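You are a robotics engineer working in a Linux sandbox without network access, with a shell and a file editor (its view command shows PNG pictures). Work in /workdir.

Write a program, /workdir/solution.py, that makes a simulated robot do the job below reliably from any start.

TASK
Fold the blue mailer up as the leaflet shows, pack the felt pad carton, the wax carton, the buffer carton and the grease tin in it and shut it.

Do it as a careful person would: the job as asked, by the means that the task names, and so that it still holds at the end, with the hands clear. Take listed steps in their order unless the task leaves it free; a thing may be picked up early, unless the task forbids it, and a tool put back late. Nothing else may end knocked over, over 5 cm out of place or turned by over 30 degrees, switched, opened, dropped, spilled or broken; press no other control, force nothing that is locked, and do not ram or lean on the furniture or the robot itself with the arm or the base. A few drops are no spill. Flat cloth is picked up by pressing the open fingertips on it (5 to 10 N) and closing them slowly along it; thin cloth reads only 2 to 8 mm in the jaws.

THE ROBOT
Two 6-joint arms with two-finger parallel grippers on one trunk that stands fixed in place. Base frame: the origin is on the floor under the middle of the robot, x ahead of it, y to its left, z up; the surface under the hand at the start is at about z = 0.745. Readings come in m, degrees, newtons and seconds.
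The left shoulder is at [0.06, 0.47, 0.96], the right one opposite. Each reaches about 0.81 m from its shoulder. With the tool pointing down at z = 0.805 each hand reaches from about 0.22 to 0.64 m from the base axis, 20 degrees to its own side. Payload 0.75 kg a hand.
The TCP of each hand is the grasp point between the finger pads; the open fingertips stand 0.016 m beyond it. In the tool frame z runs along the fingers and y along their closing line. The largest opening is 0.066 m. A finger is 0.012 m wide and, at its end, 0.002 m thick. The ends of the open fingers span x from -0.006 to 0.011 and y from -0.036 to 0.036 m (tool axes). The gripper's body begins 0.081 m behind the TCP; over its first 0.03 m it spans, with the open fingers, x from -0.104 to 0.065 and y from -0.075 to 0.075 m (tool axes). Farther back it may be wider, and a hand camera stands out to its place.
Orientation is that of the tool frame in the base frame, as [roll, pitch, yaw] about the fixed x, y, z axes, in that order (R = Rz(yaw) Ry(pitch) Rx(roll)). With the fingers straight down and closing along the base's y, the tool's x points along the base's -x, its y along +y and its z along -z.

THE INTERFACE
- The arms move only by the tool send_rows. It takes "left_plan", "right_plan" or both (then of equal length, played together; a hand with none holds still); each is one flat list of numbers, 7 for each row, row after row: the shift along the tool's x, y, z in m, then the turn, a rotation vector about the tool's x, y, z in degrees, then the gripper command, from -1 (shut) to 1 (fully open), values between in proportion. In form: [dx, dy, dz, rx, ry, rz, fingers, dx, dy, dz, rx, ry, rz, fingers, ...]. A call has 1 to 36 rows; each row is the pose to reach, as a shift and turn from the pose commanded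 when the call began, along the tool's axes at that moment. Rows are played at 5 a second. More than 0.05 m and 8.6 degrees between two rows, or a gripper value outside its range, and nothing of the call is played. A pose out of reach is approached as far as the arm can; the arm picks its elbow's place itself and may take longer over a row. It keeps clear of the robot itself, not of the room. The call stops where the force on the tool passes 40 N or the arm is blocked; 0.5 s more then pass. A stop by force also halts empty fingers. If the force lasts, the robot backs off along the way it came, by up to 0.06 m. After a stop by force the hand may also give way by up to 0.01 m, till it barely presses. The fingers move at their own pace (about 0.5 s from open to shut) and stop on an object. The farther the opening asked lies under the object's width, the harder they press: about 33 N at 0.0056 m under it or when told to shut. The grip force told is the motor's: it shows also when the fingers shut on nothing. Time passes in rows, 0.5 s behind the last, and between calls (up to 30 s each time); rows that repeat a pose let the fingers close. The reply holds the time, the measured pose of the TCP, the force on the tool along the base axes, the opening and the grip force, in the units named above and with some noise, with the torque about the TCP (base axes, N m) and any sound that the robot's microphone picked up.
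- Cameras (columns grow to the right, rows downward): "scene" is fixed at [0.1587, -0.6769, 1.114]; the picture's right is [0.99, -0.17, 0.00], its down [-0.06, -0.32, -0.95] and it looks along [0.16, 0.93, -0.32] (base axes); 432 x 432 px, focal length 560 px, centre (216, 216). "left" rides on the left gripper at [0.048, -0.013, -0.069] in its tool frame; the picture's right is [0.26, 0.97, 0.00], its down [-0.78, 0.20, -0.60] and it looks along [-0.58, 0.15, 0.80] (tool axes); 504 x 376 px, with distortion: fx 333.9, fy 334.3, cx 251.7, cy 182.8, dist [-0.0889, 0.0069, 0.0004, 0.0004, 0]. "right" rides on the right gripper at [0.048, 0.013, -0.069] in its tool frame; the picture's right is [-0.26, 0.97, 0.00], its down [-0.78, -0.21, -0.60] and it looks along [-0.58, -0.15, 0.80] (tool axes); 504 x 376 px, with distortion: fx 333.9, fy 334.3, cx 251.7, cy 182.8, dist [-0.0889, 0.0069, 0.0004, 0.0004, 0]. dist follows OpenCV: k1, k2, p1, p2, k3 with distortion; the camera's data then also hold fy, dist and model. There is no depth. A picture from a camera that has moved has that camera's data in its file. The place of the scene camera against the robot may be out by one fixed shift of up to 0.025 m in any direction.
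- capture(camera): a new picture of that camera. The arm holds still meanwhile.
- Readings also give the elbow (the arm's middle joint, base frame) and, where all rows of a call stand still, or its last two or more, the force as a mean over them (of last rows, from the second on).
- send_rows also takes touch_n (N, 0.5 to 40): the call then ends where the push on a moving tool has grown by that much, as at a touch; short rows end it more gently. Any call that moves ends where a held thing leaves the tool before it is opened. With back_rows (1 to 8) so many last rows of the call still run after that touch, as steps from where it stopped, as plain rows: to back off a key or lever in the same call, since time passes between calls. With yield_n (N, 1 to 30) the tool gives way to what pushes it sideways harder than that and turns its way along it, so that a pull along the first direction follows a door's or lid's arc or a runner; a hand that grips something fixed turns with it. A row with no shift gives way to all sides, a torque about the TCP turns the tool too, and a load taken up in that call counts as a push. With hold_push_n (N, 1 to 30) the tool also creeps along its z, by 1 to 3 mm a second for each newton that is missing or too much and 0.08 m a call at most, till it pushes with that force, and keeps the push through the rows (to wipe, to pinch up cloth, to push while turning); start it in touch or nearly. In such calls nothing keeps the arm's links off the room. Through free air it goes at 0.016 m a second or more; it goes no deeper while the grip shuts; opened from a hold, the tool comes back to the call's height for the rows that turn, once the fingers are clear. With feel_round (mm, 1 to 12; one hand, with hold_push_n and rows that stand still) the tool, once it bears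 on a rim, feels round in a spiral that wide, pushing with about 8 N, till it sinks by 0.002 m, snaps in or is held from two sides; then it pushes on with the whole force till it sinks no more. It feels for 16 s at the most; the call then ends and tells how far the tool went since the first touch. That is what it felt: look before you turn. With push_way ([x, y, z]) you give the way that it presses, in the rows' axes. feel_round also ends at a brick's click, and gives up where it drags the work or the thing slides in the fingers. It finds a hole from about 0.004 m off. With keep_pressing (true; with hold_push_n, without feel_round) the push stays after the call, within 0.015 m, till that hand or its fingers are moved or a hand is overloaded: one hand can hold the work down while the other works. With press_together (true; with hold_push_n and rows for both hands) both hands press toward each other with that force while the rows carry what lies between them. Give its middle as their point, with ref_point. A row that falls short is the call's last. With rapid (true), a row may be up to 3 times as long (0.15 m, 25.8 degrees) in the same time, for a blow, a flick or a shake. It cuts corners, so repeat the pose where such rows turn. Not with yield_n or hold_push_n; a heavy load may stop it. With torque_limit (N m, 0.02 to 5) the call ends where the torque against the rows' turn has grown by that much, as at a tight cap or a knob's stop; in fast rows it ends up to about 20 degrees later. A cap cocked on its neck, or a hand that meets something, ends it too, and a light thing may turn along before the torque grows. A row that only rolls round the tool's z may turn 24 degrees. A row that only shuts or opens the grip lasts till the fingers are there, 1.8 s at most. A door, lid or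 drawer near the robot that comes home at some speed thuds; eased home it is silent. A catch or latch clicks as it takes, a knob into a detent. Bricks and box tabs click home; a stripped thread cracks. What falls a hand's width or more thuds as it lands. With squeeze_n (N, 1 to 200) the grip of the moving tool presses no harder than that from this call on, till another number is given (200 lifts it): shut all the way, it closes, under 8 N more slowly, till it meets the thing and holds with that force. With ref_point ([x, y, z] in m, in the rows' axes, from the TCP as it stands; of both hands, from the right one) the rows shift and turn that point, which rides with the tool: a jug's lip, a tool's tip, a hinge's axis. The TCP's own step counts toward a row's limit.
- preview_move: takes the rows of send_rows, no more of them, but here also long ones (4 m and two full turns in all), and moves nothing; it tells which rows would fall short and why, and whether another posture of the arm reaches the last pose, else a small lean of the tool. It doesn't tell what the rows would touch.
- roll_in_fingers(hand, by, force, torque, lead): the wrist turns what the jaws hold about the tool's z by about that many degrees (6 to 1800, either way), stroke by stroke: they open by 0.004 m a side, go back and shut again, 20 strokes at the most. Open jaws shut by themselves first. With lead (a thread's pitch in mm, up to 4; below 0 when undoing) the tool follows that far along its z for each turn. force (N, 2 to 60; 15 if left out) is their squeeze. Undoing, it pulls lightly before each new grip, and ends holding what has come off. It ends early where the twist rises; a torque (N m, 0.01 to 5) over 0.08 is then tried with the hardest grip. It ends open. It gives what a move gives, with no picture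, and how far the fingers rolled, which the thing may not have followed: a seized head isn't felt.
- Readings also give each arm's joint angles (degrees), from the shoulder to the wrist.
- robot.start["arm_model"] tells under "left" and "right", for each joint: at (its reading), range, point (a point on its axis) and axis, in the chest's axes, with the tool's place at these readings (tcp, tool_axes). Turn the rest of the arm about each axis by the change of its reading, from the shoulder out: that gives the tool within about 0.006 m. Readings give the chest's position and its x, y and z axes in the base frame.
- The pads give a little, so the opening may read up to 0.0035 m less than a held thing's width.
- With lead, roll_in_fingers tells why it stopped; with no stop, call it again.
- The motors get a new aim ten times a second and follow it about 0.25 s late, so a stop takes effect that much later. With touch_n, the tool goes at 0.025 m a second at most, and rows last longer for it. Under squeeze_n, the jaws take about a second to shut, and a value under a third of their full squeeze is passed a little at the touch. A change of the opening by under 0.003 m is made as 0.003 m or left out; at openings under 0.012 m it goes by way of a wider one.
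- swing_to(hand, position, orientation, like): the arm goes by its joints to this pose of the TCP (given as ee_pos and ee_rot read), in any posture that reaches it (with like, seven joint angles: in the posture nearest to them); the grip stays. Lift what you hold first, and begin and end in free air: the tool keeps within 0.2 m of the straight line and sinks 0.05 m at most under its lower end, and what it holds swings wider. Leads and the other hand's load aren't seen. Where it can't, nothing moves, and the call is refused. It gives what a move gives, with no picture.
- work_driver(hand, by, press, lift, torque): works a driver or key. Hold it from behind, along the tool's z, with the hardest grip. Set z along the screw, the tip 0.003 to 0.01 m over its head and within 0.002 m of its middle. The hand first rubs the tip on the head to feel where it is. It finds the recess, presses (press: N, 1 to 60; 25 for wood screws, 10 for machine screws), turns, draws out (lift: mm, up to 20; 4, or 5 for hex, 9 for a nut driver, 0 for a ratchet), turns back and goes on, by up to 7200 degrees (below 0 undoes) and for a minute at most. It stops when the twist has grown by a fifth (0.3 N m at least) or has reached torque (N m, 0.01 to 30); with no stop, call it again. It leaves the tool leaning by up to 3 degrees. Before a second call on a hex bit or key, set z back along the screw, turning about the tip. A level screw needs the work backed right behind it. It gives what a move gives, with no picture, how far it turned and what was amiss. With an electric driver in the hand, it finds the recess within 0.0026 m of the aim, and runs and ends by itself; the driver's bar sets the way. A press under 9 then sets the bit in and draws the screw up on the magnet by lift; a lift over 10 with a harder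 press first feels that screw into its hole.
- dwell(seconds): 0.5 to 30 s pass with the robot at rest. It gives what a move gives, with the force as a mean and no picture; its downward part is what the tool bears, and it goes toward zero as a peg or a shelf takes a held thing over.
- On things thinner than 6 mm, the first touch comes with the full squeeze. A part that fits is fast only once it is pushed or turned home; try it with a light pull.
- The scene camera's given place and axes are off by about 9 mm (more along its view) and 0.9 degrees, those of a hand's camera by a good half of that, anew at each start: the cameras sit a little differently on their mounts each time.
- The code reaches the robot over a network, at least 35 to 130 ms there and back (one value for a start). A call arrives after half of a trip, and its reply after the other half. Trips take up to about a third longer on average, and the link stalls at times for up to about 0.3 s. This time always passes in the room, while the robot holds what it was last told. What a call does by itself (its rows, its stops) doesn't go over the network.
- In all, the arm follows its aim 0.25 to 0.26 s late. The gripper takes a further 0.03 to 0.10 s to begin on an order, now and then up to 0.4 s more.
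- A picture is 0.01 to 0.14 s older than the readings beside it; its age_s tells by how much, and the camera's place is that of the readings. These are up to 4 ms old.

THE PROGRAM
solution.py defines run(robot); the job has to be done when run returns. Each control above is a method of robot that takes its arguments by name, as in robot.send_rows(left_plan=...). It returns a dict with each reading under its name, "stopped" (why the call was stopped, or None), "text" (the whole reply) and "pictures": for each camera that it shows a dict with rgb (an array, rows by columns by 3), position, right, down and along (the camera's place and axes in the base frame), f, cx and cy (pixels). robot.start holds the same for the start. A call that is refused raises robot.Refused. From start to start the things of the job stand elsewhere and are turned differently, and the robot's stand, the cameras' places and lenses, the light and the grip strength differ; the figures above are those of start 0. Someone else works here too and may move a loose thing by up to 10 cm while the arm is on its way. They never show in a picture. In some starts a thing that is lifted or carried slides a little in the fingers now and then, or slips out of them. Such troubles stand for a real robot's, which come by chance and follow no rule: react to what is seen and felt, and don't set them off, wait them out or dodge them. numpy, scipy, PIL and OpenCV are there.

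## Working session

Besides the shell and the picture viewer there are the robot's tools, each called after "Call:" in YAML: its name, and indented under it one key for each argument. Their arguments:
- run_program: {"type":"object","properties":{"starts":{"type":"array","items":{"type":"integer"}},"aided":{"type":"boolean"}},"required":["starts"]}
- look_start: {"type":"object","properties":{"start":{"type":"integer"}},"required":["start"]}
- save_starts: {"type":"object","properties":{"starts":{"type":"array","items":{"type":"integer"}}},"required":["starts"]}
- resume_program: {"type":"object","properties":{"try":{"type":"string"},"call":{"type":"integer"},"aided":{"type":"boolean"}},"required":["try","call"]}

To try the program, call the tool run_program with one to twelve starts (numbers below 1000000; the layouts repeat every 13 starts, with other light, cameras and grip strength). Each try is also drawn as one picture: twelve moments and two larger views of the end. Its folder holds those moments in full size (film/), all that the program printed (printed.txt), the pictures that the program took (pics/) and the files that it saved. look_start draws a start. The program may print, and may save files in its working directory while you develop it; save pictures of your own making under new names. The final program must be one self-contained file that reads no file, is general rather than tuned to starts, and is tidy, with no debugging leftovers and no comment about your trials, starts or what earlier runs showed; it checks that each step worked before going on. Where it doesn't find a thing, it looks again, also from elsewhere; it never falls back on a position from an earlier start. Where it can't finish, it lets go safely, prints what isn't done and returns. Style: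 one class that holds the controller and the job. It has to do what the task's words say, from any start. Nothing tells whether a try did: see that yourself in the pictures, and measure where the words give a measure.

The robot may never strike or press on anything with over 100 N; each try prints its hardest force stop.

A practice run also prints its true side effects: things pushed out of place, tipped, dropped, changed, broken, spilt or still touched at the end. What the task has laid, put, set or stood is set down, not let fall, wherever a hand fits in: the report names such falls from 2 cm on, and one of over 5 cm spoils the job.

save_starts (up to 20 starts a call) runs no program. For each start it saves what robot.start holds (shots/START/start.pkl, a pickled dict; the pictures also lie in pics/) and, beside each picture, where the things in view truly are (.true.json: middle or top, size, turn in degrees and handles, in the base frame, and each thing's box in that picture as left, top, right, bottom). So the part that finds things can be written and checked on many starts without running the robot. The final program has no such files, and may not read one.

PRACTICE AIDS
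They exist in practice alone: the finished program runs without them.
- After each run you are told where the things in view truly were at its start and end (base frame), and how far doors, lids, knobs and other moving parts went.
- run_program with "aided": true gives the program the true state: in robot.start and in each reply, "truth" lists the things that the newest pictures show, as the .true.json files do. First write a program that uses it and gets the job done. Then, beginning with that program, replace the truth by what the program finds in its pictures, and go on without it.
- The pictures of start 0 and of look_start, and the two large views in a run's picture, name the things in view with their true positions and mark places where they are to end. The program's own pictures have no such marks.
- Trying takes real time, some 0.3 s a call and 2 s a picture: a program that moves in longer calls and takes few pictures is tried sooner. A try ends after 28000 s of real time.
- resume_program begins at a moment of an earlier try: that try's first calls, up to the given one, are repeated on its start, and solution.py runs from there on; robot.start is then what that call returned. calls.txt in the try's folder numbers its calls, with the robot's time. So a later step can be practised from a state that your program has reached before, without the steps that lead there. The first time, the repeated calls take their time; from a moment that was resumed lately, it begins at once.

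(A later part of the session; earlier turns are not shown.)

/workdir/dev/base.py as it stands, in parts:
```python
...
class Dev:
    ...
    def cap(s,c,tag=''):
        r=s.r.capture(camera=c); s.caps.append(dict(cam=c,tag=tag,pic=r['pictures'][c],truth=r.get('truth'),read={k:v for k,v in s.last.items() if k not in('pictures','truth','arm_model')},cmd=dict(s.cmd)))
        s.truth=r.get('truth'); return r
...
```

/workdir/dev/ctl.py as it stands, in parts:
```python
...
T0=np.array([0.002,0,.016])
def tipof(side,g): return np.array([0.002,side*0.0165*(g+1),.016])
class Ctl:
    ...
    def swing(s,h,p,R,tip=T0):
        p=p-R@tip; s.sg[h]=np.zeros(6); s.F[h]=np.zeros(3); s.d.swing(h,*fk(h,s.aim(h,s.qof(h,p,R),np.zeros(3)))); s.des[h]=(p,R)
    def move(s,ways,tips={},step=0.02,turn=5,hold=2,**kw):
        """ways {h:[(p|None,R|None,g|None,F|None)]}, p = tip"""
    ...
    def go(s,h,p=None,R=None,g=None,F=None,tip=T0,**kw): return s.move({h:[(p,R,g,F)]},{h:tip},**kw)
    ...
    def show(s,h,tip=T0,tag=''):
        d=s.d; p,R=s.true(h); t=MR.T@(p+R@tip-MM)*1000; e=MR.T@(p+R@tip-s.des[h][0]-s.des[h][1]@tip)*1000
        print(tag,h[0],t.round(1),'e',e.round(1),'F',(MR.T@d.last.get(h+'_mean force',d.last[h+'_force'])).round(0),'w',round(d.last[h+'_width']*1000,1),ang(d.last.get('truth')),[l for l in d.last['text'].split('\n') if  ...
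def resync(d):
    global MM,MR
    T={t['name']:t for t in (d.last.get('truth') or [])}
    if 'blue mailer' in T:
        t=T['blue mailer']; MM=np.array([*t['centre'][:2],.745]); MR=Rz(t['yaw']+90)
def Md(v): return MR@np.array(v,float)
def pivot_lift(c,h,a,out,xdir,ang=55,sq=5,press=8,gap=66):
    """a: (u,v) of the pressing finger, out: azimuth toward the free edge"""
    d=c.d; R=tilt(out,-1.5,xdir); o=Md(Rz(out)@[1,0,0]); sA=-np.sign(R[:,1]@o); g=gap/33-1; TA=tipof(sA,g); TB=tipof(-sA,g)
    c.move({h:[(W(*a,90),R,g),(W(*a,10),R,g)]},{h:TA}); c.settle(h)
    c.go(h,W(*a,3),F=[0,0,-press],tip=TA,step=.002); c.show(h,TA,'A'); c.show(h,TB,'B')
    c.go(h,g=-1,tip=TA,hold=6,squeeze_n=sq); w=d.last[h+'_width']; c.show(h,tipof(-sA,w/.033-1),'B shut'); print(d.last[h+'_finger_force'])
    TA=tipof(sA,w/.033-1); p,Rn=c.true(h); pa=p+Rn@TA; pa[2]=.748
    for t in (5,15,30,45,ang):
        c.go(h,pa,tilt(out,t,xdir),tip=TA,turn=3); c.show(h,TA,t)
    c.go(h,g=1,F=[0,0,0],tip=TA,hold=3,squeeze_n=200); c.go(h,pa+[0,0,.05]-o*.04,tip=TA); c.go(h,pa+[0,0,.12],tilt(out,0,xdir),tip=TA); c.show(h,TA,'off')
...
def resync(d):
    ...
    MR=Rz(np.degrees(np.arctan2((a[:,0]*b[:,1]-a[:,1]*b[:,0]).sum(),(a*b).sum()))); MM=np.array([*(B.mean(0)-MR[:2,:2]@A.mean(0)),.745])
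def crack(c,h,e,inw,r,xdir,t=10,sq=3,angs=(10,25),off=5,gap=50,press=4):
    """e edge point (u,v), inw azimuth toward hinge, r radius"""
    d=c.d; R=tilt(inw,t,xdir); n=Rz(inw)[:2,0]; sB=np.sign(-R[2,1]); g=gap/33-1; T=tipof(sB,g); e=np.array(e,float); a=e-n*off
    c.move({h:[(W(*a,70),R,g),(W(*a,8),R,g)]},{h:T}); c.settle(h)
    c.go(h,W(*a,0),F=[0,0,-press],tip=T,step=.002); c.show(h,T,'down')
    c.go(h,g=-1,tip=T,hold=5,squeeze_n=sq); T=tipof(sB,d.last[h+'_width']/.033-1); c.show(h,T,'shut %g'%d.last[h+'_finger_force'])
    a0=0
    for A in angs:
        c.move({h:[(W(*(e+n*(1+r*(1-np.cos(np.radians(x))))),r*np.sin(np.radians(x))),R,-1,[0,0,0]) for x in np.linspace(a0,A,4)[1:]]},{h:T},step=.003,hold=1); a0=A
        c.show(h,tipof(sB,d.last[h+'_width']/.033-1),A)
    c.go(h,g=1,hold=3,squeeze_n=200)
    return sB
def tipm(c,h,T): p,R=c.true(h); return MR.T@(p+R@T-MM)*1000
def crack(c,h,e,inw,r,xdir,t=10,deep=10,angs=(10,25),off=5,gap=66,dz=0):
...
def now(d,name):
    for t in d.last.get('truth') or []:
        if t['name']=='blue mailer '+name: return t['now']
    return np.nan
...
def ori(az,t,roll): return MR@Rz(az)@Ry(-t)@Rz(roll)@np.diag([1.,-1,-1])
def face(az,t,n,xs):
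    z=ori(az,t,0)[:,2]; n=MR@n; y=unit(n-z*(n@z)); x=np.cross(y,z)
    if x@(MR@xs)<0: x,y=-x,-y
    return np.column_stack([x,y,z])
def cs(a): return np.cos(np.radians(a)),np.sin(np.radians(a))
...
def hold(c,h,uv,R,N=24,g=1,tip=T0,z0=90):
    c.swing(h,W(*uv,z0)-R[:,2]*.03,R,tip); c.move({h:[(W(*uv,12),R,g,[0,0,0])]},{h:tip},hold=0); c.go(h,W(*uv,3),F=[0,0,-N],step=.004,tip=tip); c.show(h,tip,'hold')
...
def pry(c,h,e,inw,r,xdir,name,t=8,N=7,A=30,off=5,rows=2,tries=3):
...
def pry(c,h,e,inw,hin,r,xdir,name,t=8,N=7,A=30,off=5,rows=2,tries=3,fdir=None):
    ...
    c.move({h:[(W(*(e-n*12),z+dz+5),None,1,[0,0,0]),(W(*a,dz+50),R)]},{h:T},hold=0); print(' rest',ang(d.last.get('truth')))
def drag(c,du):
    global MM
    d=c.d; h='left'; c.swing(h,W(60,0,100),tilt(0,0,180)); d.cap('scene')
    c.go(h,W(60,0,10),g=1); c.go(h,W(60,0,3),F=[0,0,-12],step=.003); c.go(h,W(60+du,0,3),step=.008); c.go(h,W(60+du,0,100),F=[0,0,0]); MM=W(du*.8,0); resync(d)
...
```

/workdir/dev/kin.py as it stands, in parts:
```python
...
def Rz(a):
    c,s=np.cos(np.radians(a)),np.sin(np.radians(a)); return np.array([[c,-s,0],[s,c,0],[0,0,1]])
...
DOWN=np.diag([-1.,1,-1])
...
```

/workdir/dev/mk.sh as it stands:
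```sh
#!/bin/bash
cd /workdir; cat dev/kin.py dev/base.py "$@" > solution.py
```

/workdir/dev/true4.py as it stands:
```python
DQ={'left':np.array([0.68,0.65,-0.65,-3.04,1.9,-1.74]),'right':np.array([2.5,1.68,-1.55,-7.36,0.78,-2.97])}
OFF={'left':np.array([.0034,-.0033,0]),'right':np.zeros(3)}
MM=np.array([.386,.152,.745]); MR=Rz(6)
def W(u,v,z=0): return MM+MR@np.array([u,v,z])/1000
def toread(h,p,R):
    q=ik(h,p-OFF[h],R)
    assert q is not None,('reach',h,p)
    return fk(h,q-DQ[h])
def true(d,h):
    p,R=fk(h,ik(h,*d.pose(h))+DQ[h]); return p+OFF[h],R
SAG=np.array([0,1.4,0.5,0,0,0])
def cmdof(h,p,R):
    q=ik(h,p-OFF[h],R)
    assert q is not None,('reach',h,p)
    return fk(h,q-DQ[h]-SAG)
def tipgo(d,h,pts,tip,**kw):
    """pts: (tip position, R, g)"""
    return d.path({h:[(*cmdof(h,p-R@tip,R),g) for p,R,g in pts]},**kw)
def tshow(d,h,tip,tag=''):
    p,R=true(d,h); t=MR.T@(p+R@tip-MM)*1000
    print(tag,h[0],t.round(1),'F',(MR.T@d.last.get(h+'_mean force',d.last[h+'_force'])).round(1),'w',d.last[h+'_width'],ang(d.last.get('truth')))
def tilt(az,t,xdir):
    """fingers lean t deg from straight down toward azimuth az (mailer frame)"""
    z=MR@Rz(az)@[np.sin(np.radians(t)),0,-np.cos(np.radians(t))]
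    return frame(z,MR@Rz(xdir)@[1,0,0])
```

```bash
cd /workdir/dev; cat > e14.py <<'E'
def trial(c,g,t,roll,side,P,N,e=(-126.5,25),name='front wall',r=65,h='left',inw=0):
    d=c.d; R=ori(inw,t,roll); n=Rz(inw)[:2,0]; e=np.array(e,float); a=e-n*(7 if g<0 else 2)
    R=Rot.from_rotvec(Md([*n,0])*side,degrees=True).as_matrix()@R
    T=T0 if g<0 else tipof(np.sign(-R[2,1]),1)
    c.move({h:[(W(*a,25),R,g,[0,0,0]),(W(*a,6),)]},{h:T},hold=0)
    c.go(h,W(*a,-2),F=[0,0,-P],step=.004,hold=1,tip=T); z=tipm(c,h,T)[2]
    c.move({h:[(W(*(e+n*1),z),R,g,Md([*(n*(P*1.2+6)),-P]))]},{h:T},step=.003,hold=2); p=tipm(c,h,T); o=['%.1f,%.1f/%g'%((p[:2]-e)@n,p[2]-z,now(d,name))]
    for A in (3,6,9,12,14):
        c.go(h,W(*(p[:2]+n*(r*(1-cs(A)[0]))),z+r*cs(A)[1]),F=Md([*(n*N),1]),tip=T,hold=0)
        q=tipm(c,h,T); k=r*cs(now(d,name))[1]; o.append('| %.1f/%.1f'%(q[2]-z,k))
        if q[2]-z-k>3: break
    c.move({h:[(W(*(a-n*5),18),R,g,[0,0,0]),(W(*(e+n*12),18),),(W(*(e+n*12),2),R,g,[0,0,-4]),(W(*(e+n*12),15),R,g,[0,0,0])]},{h:T},hold=0)
    print(g,t,roll,side,'P',P,'N',N,*o,'rest',now(d,name)); resync(d)
def exp(d):
    np.set_printoptions(suppress=True)
    c=Ctl(d); h='left'; c.swing('right',np.array([.25,-.3,.95]),DOWN); drag(c,50)
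    c.swing(h,W(-130,30,110),ori(0,0,90))
    hold(c,'right',(10,-45),ori(70,40,0),N=33); d.cap('scene'); d.cap('left'); resync(d)
    for a in ((1,8,90,0,3,4),(-1,-4,135,0,3,4),(-1,-4,135,0,9,4),(-1,-3,90,0,3,4),(-1,-3,90,0,9,4),(-1,-3,180,0,6,4),(1,5,90,15,3,4),(1,5,90,15,9,4),(1,15,90,15,9,4),(1,15,90,0,3,4),(1,5,90,0,9,4)): trial(c,*a)
E
cd ..; dev/mk.sh dev/true4.py dev/ctl.py dev/e14.py; python3 dev/dry.py 4
```

```text
dry ok
```

Call:
run_program:
  starts: [4]
  aided: true

```text
start 4: the program ran to its end; ended at 103 s after 74 calls; force stops 1, the hardest at 40 N; side effects: spares box front is still touched; picture: runs/028_start4/film.png
truly, at the start (base frame, m): blue mailer middle [0.386, 0.152, 0.746], turned -84.0 degrees; felt pad carton middle [0.424, -0.345, 0.763], turned -169.0 degrees; blue mailer inside top [0.389, 0.152, 0.748], turned -84.0 degrees; wax carton middle [0.411, -0.278, 0.763], turned -169.0 degrees; buffer carton middle [0.398, -0.213, 0.763], turned -169.0 degrees; grease tin middle [0.343, -0.153, 0.763], turned -169.0 degrees; blue mailer front wall middle [0.292, 0.143, 0.746], turned to 0.0 degrees (shut 90.0, open 0.0); blue mailer right front ear middle [0.306, 0.016, 0.746], turned to -0.0 degrees (shut 90.0, open 0.0); blue mailer right outer wall middle [0.399, 0.017, 0.746], turned to 0.0 degrees (shut 90.0, open 0.0); blue mailer right wall top middle [0.402, -0.019, 0.746], turned to 0.0 degrees (shut 90.0, open 0.0); blue mailer back wall middle [0.479, 0.161, 0.746], turned to -0.0 degrees (shut 90.0, open 0.0); spares board middle [0.405, -0.249, 0.749], turned -169.0 degrees; blue mailer right back ear middle [0.49, 0.034, 0.746], turned to 0.0 degrees (shut 90.0, open 0.0); blue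 mailer left front ear middle [0.281, 0.27, 0.746], turned to -0.0 degrees (shut 90.0, open 0.0); blue mailer right inner wall middle [0.406, -0.054, 0.746], turned to 0.0 degrees (shut 90.0, open 0.0); blue mailer left outer wall middle [0.372, 0.287, 0.746], turned to 0.0 degrees (shut 90.0, open 0.0)
truly, at the end (base frame, m): blue mailer middle [0.513, 0.139, 0.747], turned -96.0 degrees; felt pad carton middle [0.424, -0.345, 0.763], turned -169.0 degrees; blue mailer inside top [0.517, 0.138, 0.748], turned -96.0 degrees; wax carton middle [0.411, -0.278, 0.763], turned -169.0 degrees; buffer carton middle [0.398, -0.213, 0.763], turned -169.0 degrees; grease tin middle [0.343, -0.153, 0.763], turned -169.0 degrees; blue mailer front wall middle [0.42, 0.149, 0.747], turned to 0.4 degrees (shut 90.0, open 0.0); blue mailer right front ear middle [0.407, 0.022, 0.747], turned to 0.1 degrees (shut 90.0, open 0.0); blue mailer right outer wall middle [0.498, 0.004, 0.747], turned to 0.0 degrees (shut 90.0, open 0.0); blue mailer right wall top middle [0.494, -0.032, 0.747], turned to -0.0 degrees (shut 90.0, open 0.0); blue mailer right inner wall middle [0.49, -0.067, 0.747], turned to 0.0 degrees (shut 90.0, open 0.0); blue mailer left outer wall middle [0.528, 0.274, 0.747], turned to 0.0 degrees (shut 90.0, open 0.0); blue mailer back wall middle [0.607, 0.128, 0.747], turned to -0.0 degrees (shut 90.0, open 0.0); blue mailer right back ear middle [0.591, 0.002, 0.747], turned to 0.0 degrees (shut 90.0, open 0.0); blue mailer left inner wall middle [0.536, 0.344, 0.747], turned to 0.0 degrees (shut 90.0, open 0.0); blue mailer left back ear middle [0.62, 0.255, 0.747], turned to 0.1 degrees (shut 90.0, open 0.0)
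truly, parts that move: blue mailer front wall turns from 90 (shut) to 0 (open) degrees: 0 at the start, 0 to 7.5 on the way, 0.4 at the end; blue mailer right front ear turns from 90 (shut) to 0 (open) degrees: -0 at the start, -0 to 0.1 on the way, 0.1 at the end; blue mailer right outer wall turns from 90 (shut) to 0 (open) degrees: 0 at the start, 0 to 0 on the way, 0 at the end; blue mailer right wall top turns from 90 (shut) to 0 (open) degrees: 0 at the start, 0 to 0 on the way, -0 at the end; blue mailer back wall turns from 90 (shut) to 0 (open) degrees: -0 at the start, -0 to -0 on the way, -0 at the end; blue mailer right back ear turns from 90 (shut) to 0 (open) degrees: 0 at the start, 0 to 0 on the way, 0 at the end; blue mailer left front ear turns from 90 (shut) to 0 (open) degrees: -0 at the start, -0 to 0.1 on the way, 0 at the end; blue mailer right inner wall turns from 90 (shut) to 0 (open) degrees: 0 at the start, 0 to 0 on the way, 0 at the end
hold r [  8.2 -48.2   1.1] e [-1.8 -3.2 -1.9] F [ 3.  4. 29.] w 66.0  M[0.423, 0.147, 0.746] -85 t0 
1 8 90 0 P 3 N 4 2.2,0.3/-0 | 1.2/0.7 | 3.5/3.3 | 7.0/6.6 | 9.7/8.5 | 15.4/0.3 rest 0.3
-1 -4 135 0 P 3 N 4 -3.2,-0.0/0.2 | 0.5/0.5 | 3.6/3.6 | 8.0/1.1 rest 1.0
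STOPPED stopped in row 4 (left hand): the force on the tool passed its limit at 40 N (the readings are from after the stop); the commanded pose is now the measured one
-1 -4 135 0 P 9 N 4 -6.4,0.3/1 | 9.9/1.1 rest 1.0
-1 -3 90 0 P 3 N 4 21.8,5.2/1 | 12.1/1.1 rest 1.0
-1 -3 90 0 P 9 N 4 35.8,4.5/0.5 | 11.4/0.6 rest 0.5
-1 -3 180 0 P 6 N 4 30.0,5.6/1 | 12.8/1.1 rest 1.0
1 5 90 15 P 3 N 4 20.3,6.0/0 | 13.0/0.0 rest 0.0
1 5 90 15 P 9 N 4 29.5,6.3/0 | 13.5/0.0 rest 0.0
1 15 90 15 P 9 N 4 25.4,6.1/-0 | 14.3/0.0 rest 0.0
1 15 90 0 P 3 N 4 17.6,7.5/-0 | 13.3/0.0 rest 0.0
1 5 90 0 P 9 N 4 34.5,5.6/0.6 | 13.2/0.6 rest 0.4
```

```bash
cd /workdir
cd dev; python3 - <<'E'
s=open('ctl.py').read()
a=s.index('def pivot_lift'); b=s.index('CEN=');  s=s[:a]+s[b:]
a=s.index('def resync(d)'); b=s.index('def Md'); s=s[:a]+s[b:]
a=s.index('def crack'); b=s.index('def tipm'); s=s[:a]+s[b:]
a=s.index('def crack'); b=s.index('def now'); s=s[:a]+s[b:]
a=s.index('def crack'); b=s.index('def ori'); s=s[:a]+s[b:]
a=s.index('def pry'); b=s.index('def drag'); s=s[:a]+s[b:]
s+='''def pry(c,h,e,inw,r,roll,name,t=7,N=6,A=35,off=4):
    d=c.d; R=ori(inw,t,roll); n=Rz(inw)[:2,0]; T=tipof(np.sign(-R[2,1]),1); e=np.array(e,float); a=e-n*off
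    c.move({h:[(W(*a,40),R,1,[0,0,0]),(W(*a,6),)]},{h:T},hold=0)
    c.go(h,W(*a,-2),F=[0,0,-2],tip=T,step=.004,hold=1); z=tipm(c,h,T)[2]
    c.move({h:[(W(*(e+n*1.5),z),R,1,Md([*(n*N),-1]))]},{h:T},step=.003,hold=2); p=tipm(c,h,T)
    c.move({h:[(W(*(e+n*(1.5+r*(1-cs(x)[0]))),z+r*cs(x)[1]),R,1,Md([*(n*N),2])) for x in np.arange(5,A+1,5)]},{h:T},hold=0); m=now(d,name)
    c.move({h:[(None,None,1,[0,0,0]),(W(*(e-n*10),z+r*cs(A)[1]+5),)]},{h:T},hold=0)
    print(name,'z0 %.1f adv %.1f max %g rest %g'%(z,(p[:2]-e)@n,m,now(d,name))); return now(d,name)
def bw(th,r,v,o=2):
    n=np.array([-cs(th)[1],0,cs(th)[0]]); rad=np.array([n[2],0,-n[0]]); return n,rad,W(*(np.array([61.5,v,1.5])+rad*r-n*o))
'''
open('ctl.py','w').write(s)
E
cat > e15.py <<'E'
def exp(d):
    np.set_printoptions(suppress=True)
    c=Ctl(d); h='left'
    c.swing(h,W(90,165,110),ori(-90,7,-90))
    hold(c,'right',(-70,-60),ori(70,35,0),N=30); d.cap('scene'); d.cap('left'); resync(d)
    for k in range(3):
        if pry(c,h,(90,157.3),-90,57,-90,'left back ear',N=6,A=35)>5: break
        resync(d)
    c.show(h); resync(d)
    def Rf(th): n,rad,_=bw(th,0,0); return face(np.interp(th,[0,45,90,135],[-90,-95,-100,-90]),np.interp(th,[0,40],[56,64]),n,rad)
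    R=Rf(0); T=tipof(np.sign(-R[2,1]),1)
    c.go(h,W(100,190,90),tip=T); c.swing(h,W(105,180,70),R,T); c.go(h,W(105,165,6),tip=T,hold=0); c.go(h,W(105,165,-2),F=[0,0,-2],tip=T,step=.004); z=tipm(c,h,T)[2]; c.show(h,T,'pre')
    for p in ((105,160,z+2),(108,120,z+2),(112,100,z+3),(118,78,z+7)): c.go(h,W(*p),F=[0,0,0],tip=T,step=.008,hold=0); c.show(h,T,'in')
    d.cap('scene'); a0=5
    for A in (30,60,90,110,125):
        c.move({h:[(bw(a,np.interp(a,[10,40],[58,72]),75)[2],Rf(a)) for a in range(a0+5,A+1,5)]},{h:T},hold=0); a0=A; c.show(h,T,A)
    d.cap('scene')
    c.move({h:[(bw(a,72,75)[2],Rf(a)) for a in range(115,44,-10)]},{h:T}); c.show(h,T,'rest'); d.cap('scene')
E
cd ..; dev/mk.sh dev/true4.py dev/ctl.py dev/e15.py; python3 dev/dry.py 4
```

```text
dry ok
```

```bash
cd /workdir; ls; ls dev; cat dev/ctl.py; cat dev/true4.py; cat dev/e15.py
```

```text
dev
pics
runs
shots
solution.py
start0
base.py
cam.py
ctl.py
dry.py
e1.py
e10.py
e11.py
e12.py
e13.py
e14.py
e15.py
e2.py
e3.py
e4.py
e5.py
e6.py
e7.py
e8.py
e9.py
errfit.py
g1.py
geo.py
kin.py
lay.py
mk.sh
outline.py
outline2.py
p.sh
sheet.py
sysid.py
true4.py
KP=np.radians(1)*np.array([92,265,227,37,37,15.])
FRIC=np.array([.22,.53,.43,.2,.15,.2])
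SAGK=np.array([0,.145,.13,.75,.6,0])
def jac(h,q):
    p,R,e,w,Rs=fk(h,q,True); s=SG[h]
    ax=np.array([np.array([0,0,s]),Rs[1][:,1],Rs[2][:,1],s*Rs[3][:,0],Rs[4][:,1],s*Rs[5][:,0]]); o=np.array([SH[h],SH[h],e,w,w,w])
    return np.vstack([np.cross(ax,p-o).T,ax.T])
def torque(h,q):
    p,R,e,w,Rs=fk(h,q,True); s=SG[h]
    ms=[(0.79,SH[h]+Rs[1]@[.02,0,.23],1),(0.32,e+Rs[2]@[.105,0,0],2),(0.41,e+Rs[2]@[.25,0,0],3),(.115,w+Rs[4]@[.046,0,.01],4),(.6,p+R@[-.025,0,-.095],5)]
    ax=[np.array([0,0,s]),Rs[1][:,1],Rs[2][:,1],s*Rs[3][:,0],Rs[4][:,1],s*Rs[5][:,0]]; o=[SH[h],SH[h],e,w,w,w]
    return np.array([sum(np.cross(c-o[j],[0,0,-9.81*ma])@ax[j] for ma,c,k in ms if k>=j) for j in range(6)])
T0=np.array([0.002,0,.016])
def tipof(side,g): return np.array([0.002,side*0.0165*(g+1),.016])
class Ctl:
    def __init__(s,d):
        s.d=d; s.des={}; s.sg={h:np.zeros(6) for h in SH}; s.F={h:np.zeros(3) for h in SH}; s.bias={h:np.zeros(6) for h in SH}
        for h in SH: s.des[h]=s.true(h)
    def qread(s,h): return ik(h,*s.d.pose(h))
    def true(s,h):
        p,R=fk(h,s.qread(h)+DQ[h]); return p+OFF[h],R
    def qof(s,h,p,R):
        q=ik(h,p-OFF[h],R)
        assert q is not None,('reach',h,p)
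        assert np.all((q>LIM[:,0])&(q<LIM[:,1])),('limit',h,q)
        return q-DQ[h]
    def aim(s,h,q,F): return q-SAGK*torque(h,q)+FRIC*s.sg[h]+jac(h,q)[:3].T@F/KP+s.bias[h]
    def swing(s,h,p,R,tip=T0):
        p=p-R@tip; s.sg[h]=np.zeros(6); s.F[h]=np.zeros(3); s.d.swing(h,*fk(h,s.aim(h,s.qof(h,p,R),np.zeros(3)))); s.des[h]=(p,R)
    def move(s,ways,tips={},step=0.02,turn=5,hold=2,**kw):
        """ways {h:[(p|None,R|None,g|None,F|None)]}, p = tip"""
        d=s.d; rows={h:[] for h in ways}; cur={}; qp={}
        for h in ways:
            t=tips.get(h,T0); cur[h]=(s.des[h][0]+s.des[h][1]@t,s.des[h][1],d.g[h],s.F[h]); qp[h]=s.qof(h,*s.des[h])
        for i in range(len(next(iter(ways.values())))):
            nx={}; m=1
            for h in ways:
                w=list(ways[h][i])+[None]*4; nx[h]=tuple(c if a is None else (np.array(a,float) if k!=2 else a) for k,(a,c) in enumerate(zip(w,cur[h])))
                m=max(m,int(np.ceil(np.linalg.norm(nx[h][0]-cur[h][0])/step-1e-6)),int(np.ceil(Rot.from_matrix(cur[h][1].T@nx[h][1]).magnitude()*57.3/turn-1e-6)))
            for h in ways:
                p0,R0,g0,F0=cur[h]; p,R,g,F=nx[h]; rv=Rot.from_matrix(R0.T@R).as_rotvec()
                for k in range(1,m+1):
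                    a=k/m; Rk=R0@Rot.from_rotvec(rv*a).as_matrix(); pk=p0+(p-p0)*a-Rk@tips.get(h,T0); q=s.qof(h,pk,Rk)
                    s.sg[h]=np.clip(s.sg[h]+(q-qp[h])/.15,-1,1); qp[h]=q
                    rows[h].append((*fk(h,s.aim(h,q,F0+(F-F0)*a)),g0+(g-g0)*a))
                s.des[h]=(pk,Rk); s.F[h]=F
            cur=nx
        return d.path(rows,step=0.049,turn=8.5,hold=hold,**kw)
    def go(s,h,p=None,R=None,g=None,F=None,tip=T0,**kw): return s.move({h:[(p,R,g,F)]},{h:tip},**kw)
    def settle(s,h,tol=0.0008,n=4):
        for k in range(n):
            p,R=s.true(h)
            if np.linalg.norm(p-s.des[h][0])<tol: break
            q=s.qof(h,*s.des[h]); qr=s.qread(h); e=q-qr; big=abs(e)>.06
            qc=ik(h,*s.d.cmd[h]); ns=np.where(big,np.sign(e),s.sg[h])
            s.bias[h]+=np.where(big&(ns*s.sg[h]>.5),e*.7,np.where(big&(ns*s.sg[h]<-.5),e*.7,0)); s.sg[h]=ns
            s.d.path({h:[(*fk(h,s.aim(h,q,s.F[h])),None)]},hold=1)
    def show(s,h,tip=T0,tag=''):
        d=s.d; p,R=s.true(h); t=MR.T@(p+R@tip-MM)*1000; e=MR.T@(p+R@tip-s.des[h][0]-s.des[h][1]@tip)*1000
        print(tag,h[0],t.round(1),'e',e.round(1),'F',(MR.T@d.last.get(h+'_mean force',d.last[h+'_force'])).round(0),'w',round(d.last[h+'_width']*1000,1),ang(d.last.get('truth')),[l for l in d.last['text'].split('\n') if 'sound' in l or 'click' in l] or '')
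def Md(v): return MR@np.array(v,float)
CEN={'back wall':(94.1,0),'front wall':(-93.9,0),'lid':(186.5,0),'tuck flap':(275.5,0)}
for sd,sg in (('left',1),('right',-1)):
    for k,v in {'back ear':(92.6,127.6),'front ear':(-92.6,127.6),'lid wing':(187,116.3),'outer wall':(0,135.9),'wall top':(0,171.7),'inner wall':(0,207.1)}.items(): CEN[sd+' '+k]=(v[0],sg*v[1])
def resync(d):
    global MM,MR
    T={t['name']:t for t in (d.last.get('truth') or [])}; A=[];B=[]
    for k,t in T.items():
        if k=='blue mailer': A.append((0,0)); B.append(t['centre'][:2])
        elif k[12:] in CEN and t['centre'][2]<.7485: A.append(CEN[k[12:]]); B.append(t['centre'][:2])
    if len(A)<2: print('no resync'); return
    A=np.array(A)/1000; B=np.array(B); a=A-A.mean(0); b=B-B.mean(0)
    MR=Rz(np.degrees(np.arctan2((a[:,0]*b[:,1]-a[:,1]*b[:,0]).sum(),(a*b).sum()))); MM=np.array([*(B.mean(0)-MR[:2,:2]@A.mean(0)),.745])
def tipm(c,h,T): p,R=c.true(h); return MR.T@(p+R@T-MM)*1000
def now(d,name):
    for t in d.last.get('truth') or []:
        if t['name']=='blue mailer '+name: return t['now']
    return np.nan
def ori(az,t,roll): return MR@Rz(az)@Ry(-t)@Rz(roll)@np.diag([1.,-1,-1])
def face(az,t,n,xs):
    z=ori(az,t,0)[:,2]; n=MR@n; y=unit(n-z*(n@z)); x=np.cross(y,z)
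    if x@(MR@xs)<0: x,y=-x,-y
    return np.column_stack([x,y,z])
def cs(a): return np.cos(np.radians(a)),np.sin(np.radians(a))
def snd(d): return [l for l in d.last['text'].split('\n') if 'sound' in l.lower() or 'click' in l] or ''
def hold(c,h,uv,R,N=24,g=1,tip=T0,z0=90):
    c.swing(h,W(*uv,z0)-R[:,2]*.03,R,tip); c.move({h:[(W(*uv,12),R,g,[0,0,0])]},{h:tip},hold=0); c.go(h,W(*uv,3),F=[0,0,-N],step=.004,tip=tip); c.show(h,tip,'hold')
def back(c,h,dist=.05,up=.05,g=None):
    p,R=c.des[h]; c.move({h:[(p+[0,0,.008],R,g,[0,0,0]),(p-R[:,2]*dist+[0,0,up],)]},{h:np.zeros(3)},hold=0)
def drag(c,du):
    global MM
    d=c.d; h='left'; c.swing(h,W(60,0,100),tilt(0,0,180)); d.cap('scene')
    c.go(h,W(60,0,10),g=1); c.go(h,W(60,0,3),F=[0,0,-12],step=.003); c.go(h,W(60+du,0,3),step=.008); c.go(h,W(60+du,0,100),F=[0,0,0]); MM=W(du*.8,0); resync(d)
CAP=True
def pry(c,h,e,inw,r,roll,name,t=7,N=6,A=35,off=4):
    d=c.d; R=ori(inw,t,roll); n=Rz(inw)[:2,0]; T=tipof(np.sign(-R[2,1]),1); e=np.array(e,float); a=e-n*off
    c.move({h:[(W(*a,40),R,1,[0,0,0]),(W(*a,6),)]},{h:T},hold=0)
    c.go(h,W(*a,-2),F=[0,0,-2],tip=T,step=.004,hold=1); z=tipm(c,h,T)[2]
    c.move({h:[(W(*(e+n*1.5),z),R,1,Md([*(n*N),-1]))]},{h:T},step=.003,hold=2); p=tipm(c,h,T)
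    c.move({h:[(W(*(e+n*(1.5+r*(1-cs(x)[0]))),z+r*cs(x)[1]),R,1,Md([*(n*N),2])) for x in np.arange(5,A+1,5)]},{h:T},hold=0); m=now(d,name)
    c.move({h:[(None,None,1,[0,0,0]),(W(*(e-n*10),z+r*cs(A)[1]+5),)]},{h:T},hold=0)
    print(name,'z0 %.1f adv %.1f max %g rest %g'%(z,(p[:2]-e)@n,m,now(d,name))); return now(d,name)
def bw(th,r,v,o=2):
    n=np.array([-cs(th)[1],0,cs(th)[0]]); rad=np.array([n[2],0,-n[0]]); return n,rad,W(*(np.array([61.5,v,1.5])+rad*r-n*o))
DQ={'left':np.array([0.68,0.65,-0.65,-3.04,1.9,-1.74]),'right':np.array([2.5,1.68,-1.55,-7.36,0.78,-2.97])}
OFF={'left':np.array([.0034,-.0033,0]),'right':np.zeros(3)}
MM=np.array([.386,.152,.745]); MR=Rz(6)
def W(u,v,z=0): return MM+MR@np.array([u,v,z])/1000
def toread(h,p,R):
    q=ik(h,p-OFF[h],R)
    assert q is not None,('reach',h,p)
    return fk(h,q-DQ[h])
def true(d,h):
    p,R=fk(h,ik(h,*d.pose(h))+DQ[h]); return p+OFF[h],R
SAG=np.array([0,1.4,0.5,0,0,0])
def cmdof(h,p,R):
    q=ik(h,p-OFF[h],R)
    assert q is not None,('reach',h,p)
    return fk(h,q-DQ[h]-SAG)
def tipgo(d,h,pts,tip,**kw):
    """pts: (tip position, R, g)"""
    return d.path({h:[(*cmdof(h,p-R@tip,R),g) for p,R,g in pts]},**kw)
def tshow(d,h,tip,tag=''):
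    p,R=true(d,h); t=MR.T@(p+R@tip-MM)*1000
    print(tag,h[0],t.round(1),'F',(MR.T@d.last.get(h+'_mean force',d.last[h+'_force'])).round(1),'w',d.last[h+'_width'],ang(d.last.get('truth')))
def tilt(az,t,xdir):
    """fingers lean t deg from straight down toward azimuth az (mailer frame)"""
    z=MR@Rz(az)@[np.sin(np.radians(t)),0,-np.cos(np.radians(t))]
    return frame(z,MR@Rz(xdir)@[1,0,0])
def exp(d):
    np.set_printoptions(suppress=True)
    c=Ctl(d); h='left'
    c.swing(h,W(90,165,110),ori(-90,7,-90))
    hold(c,'right',(-70,-60),ori(70,35,0),N=30); d.cap('scene'); d.cap('left'); resync(d)
    for k in range(3):
        if pry(c,h,(90,157.3),-90,57,-90,'left back ear',N=6,A=35)>5: break
        resync(d)
    c.show(h); resync(d)
    def Rf(th): n,rad,_=bw(th,0,0); return face(np.interp(th,[0,45,90,135],[-90,-95,-100,-90]),np.interp(th,[0,40],[56,64]),n,rad)
    R=Rf(0); T=tipof(np.sign(-R[2,1]),1)
    c.go(h,W(100,190,90),tip=T); c.swing(h,W(105,180,70),R,T); c.go(h,W(105,165,6),tip=T,hold=0); c.go(h,W(105,165,-2),F=[0,0,-2],tip=T,step=.004); z=tipm(c,h,T)[2]; c.show(h,T,'pre')
    for p in ((105,160,z+2),(108,120,z+2),(112,100,z+3),(118,78,z+7)): c.go(h,W(*p),F=[0,0,0],tip=T,step=.008,hold=0); c.show(h,T,'in')
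    d.cap('scene'); a0=5
    for A in (30,60,90,110,125):
        c.move({h:[(bw(a,np.interp(a,[10,40],[58,72]),75)[2],Rf(a)) for a in range(a0+5,A+1,5)]},{h:T},hold=0); a0=A; c.show(h,T,A)
    d.cap('scene')
    c.move({h:[(bw(a,72,75)[2],Rf(a)) for a in range(115,44,-10)]},{h:T}); c.show(h,T,'rest'); d.cap('scene')
```

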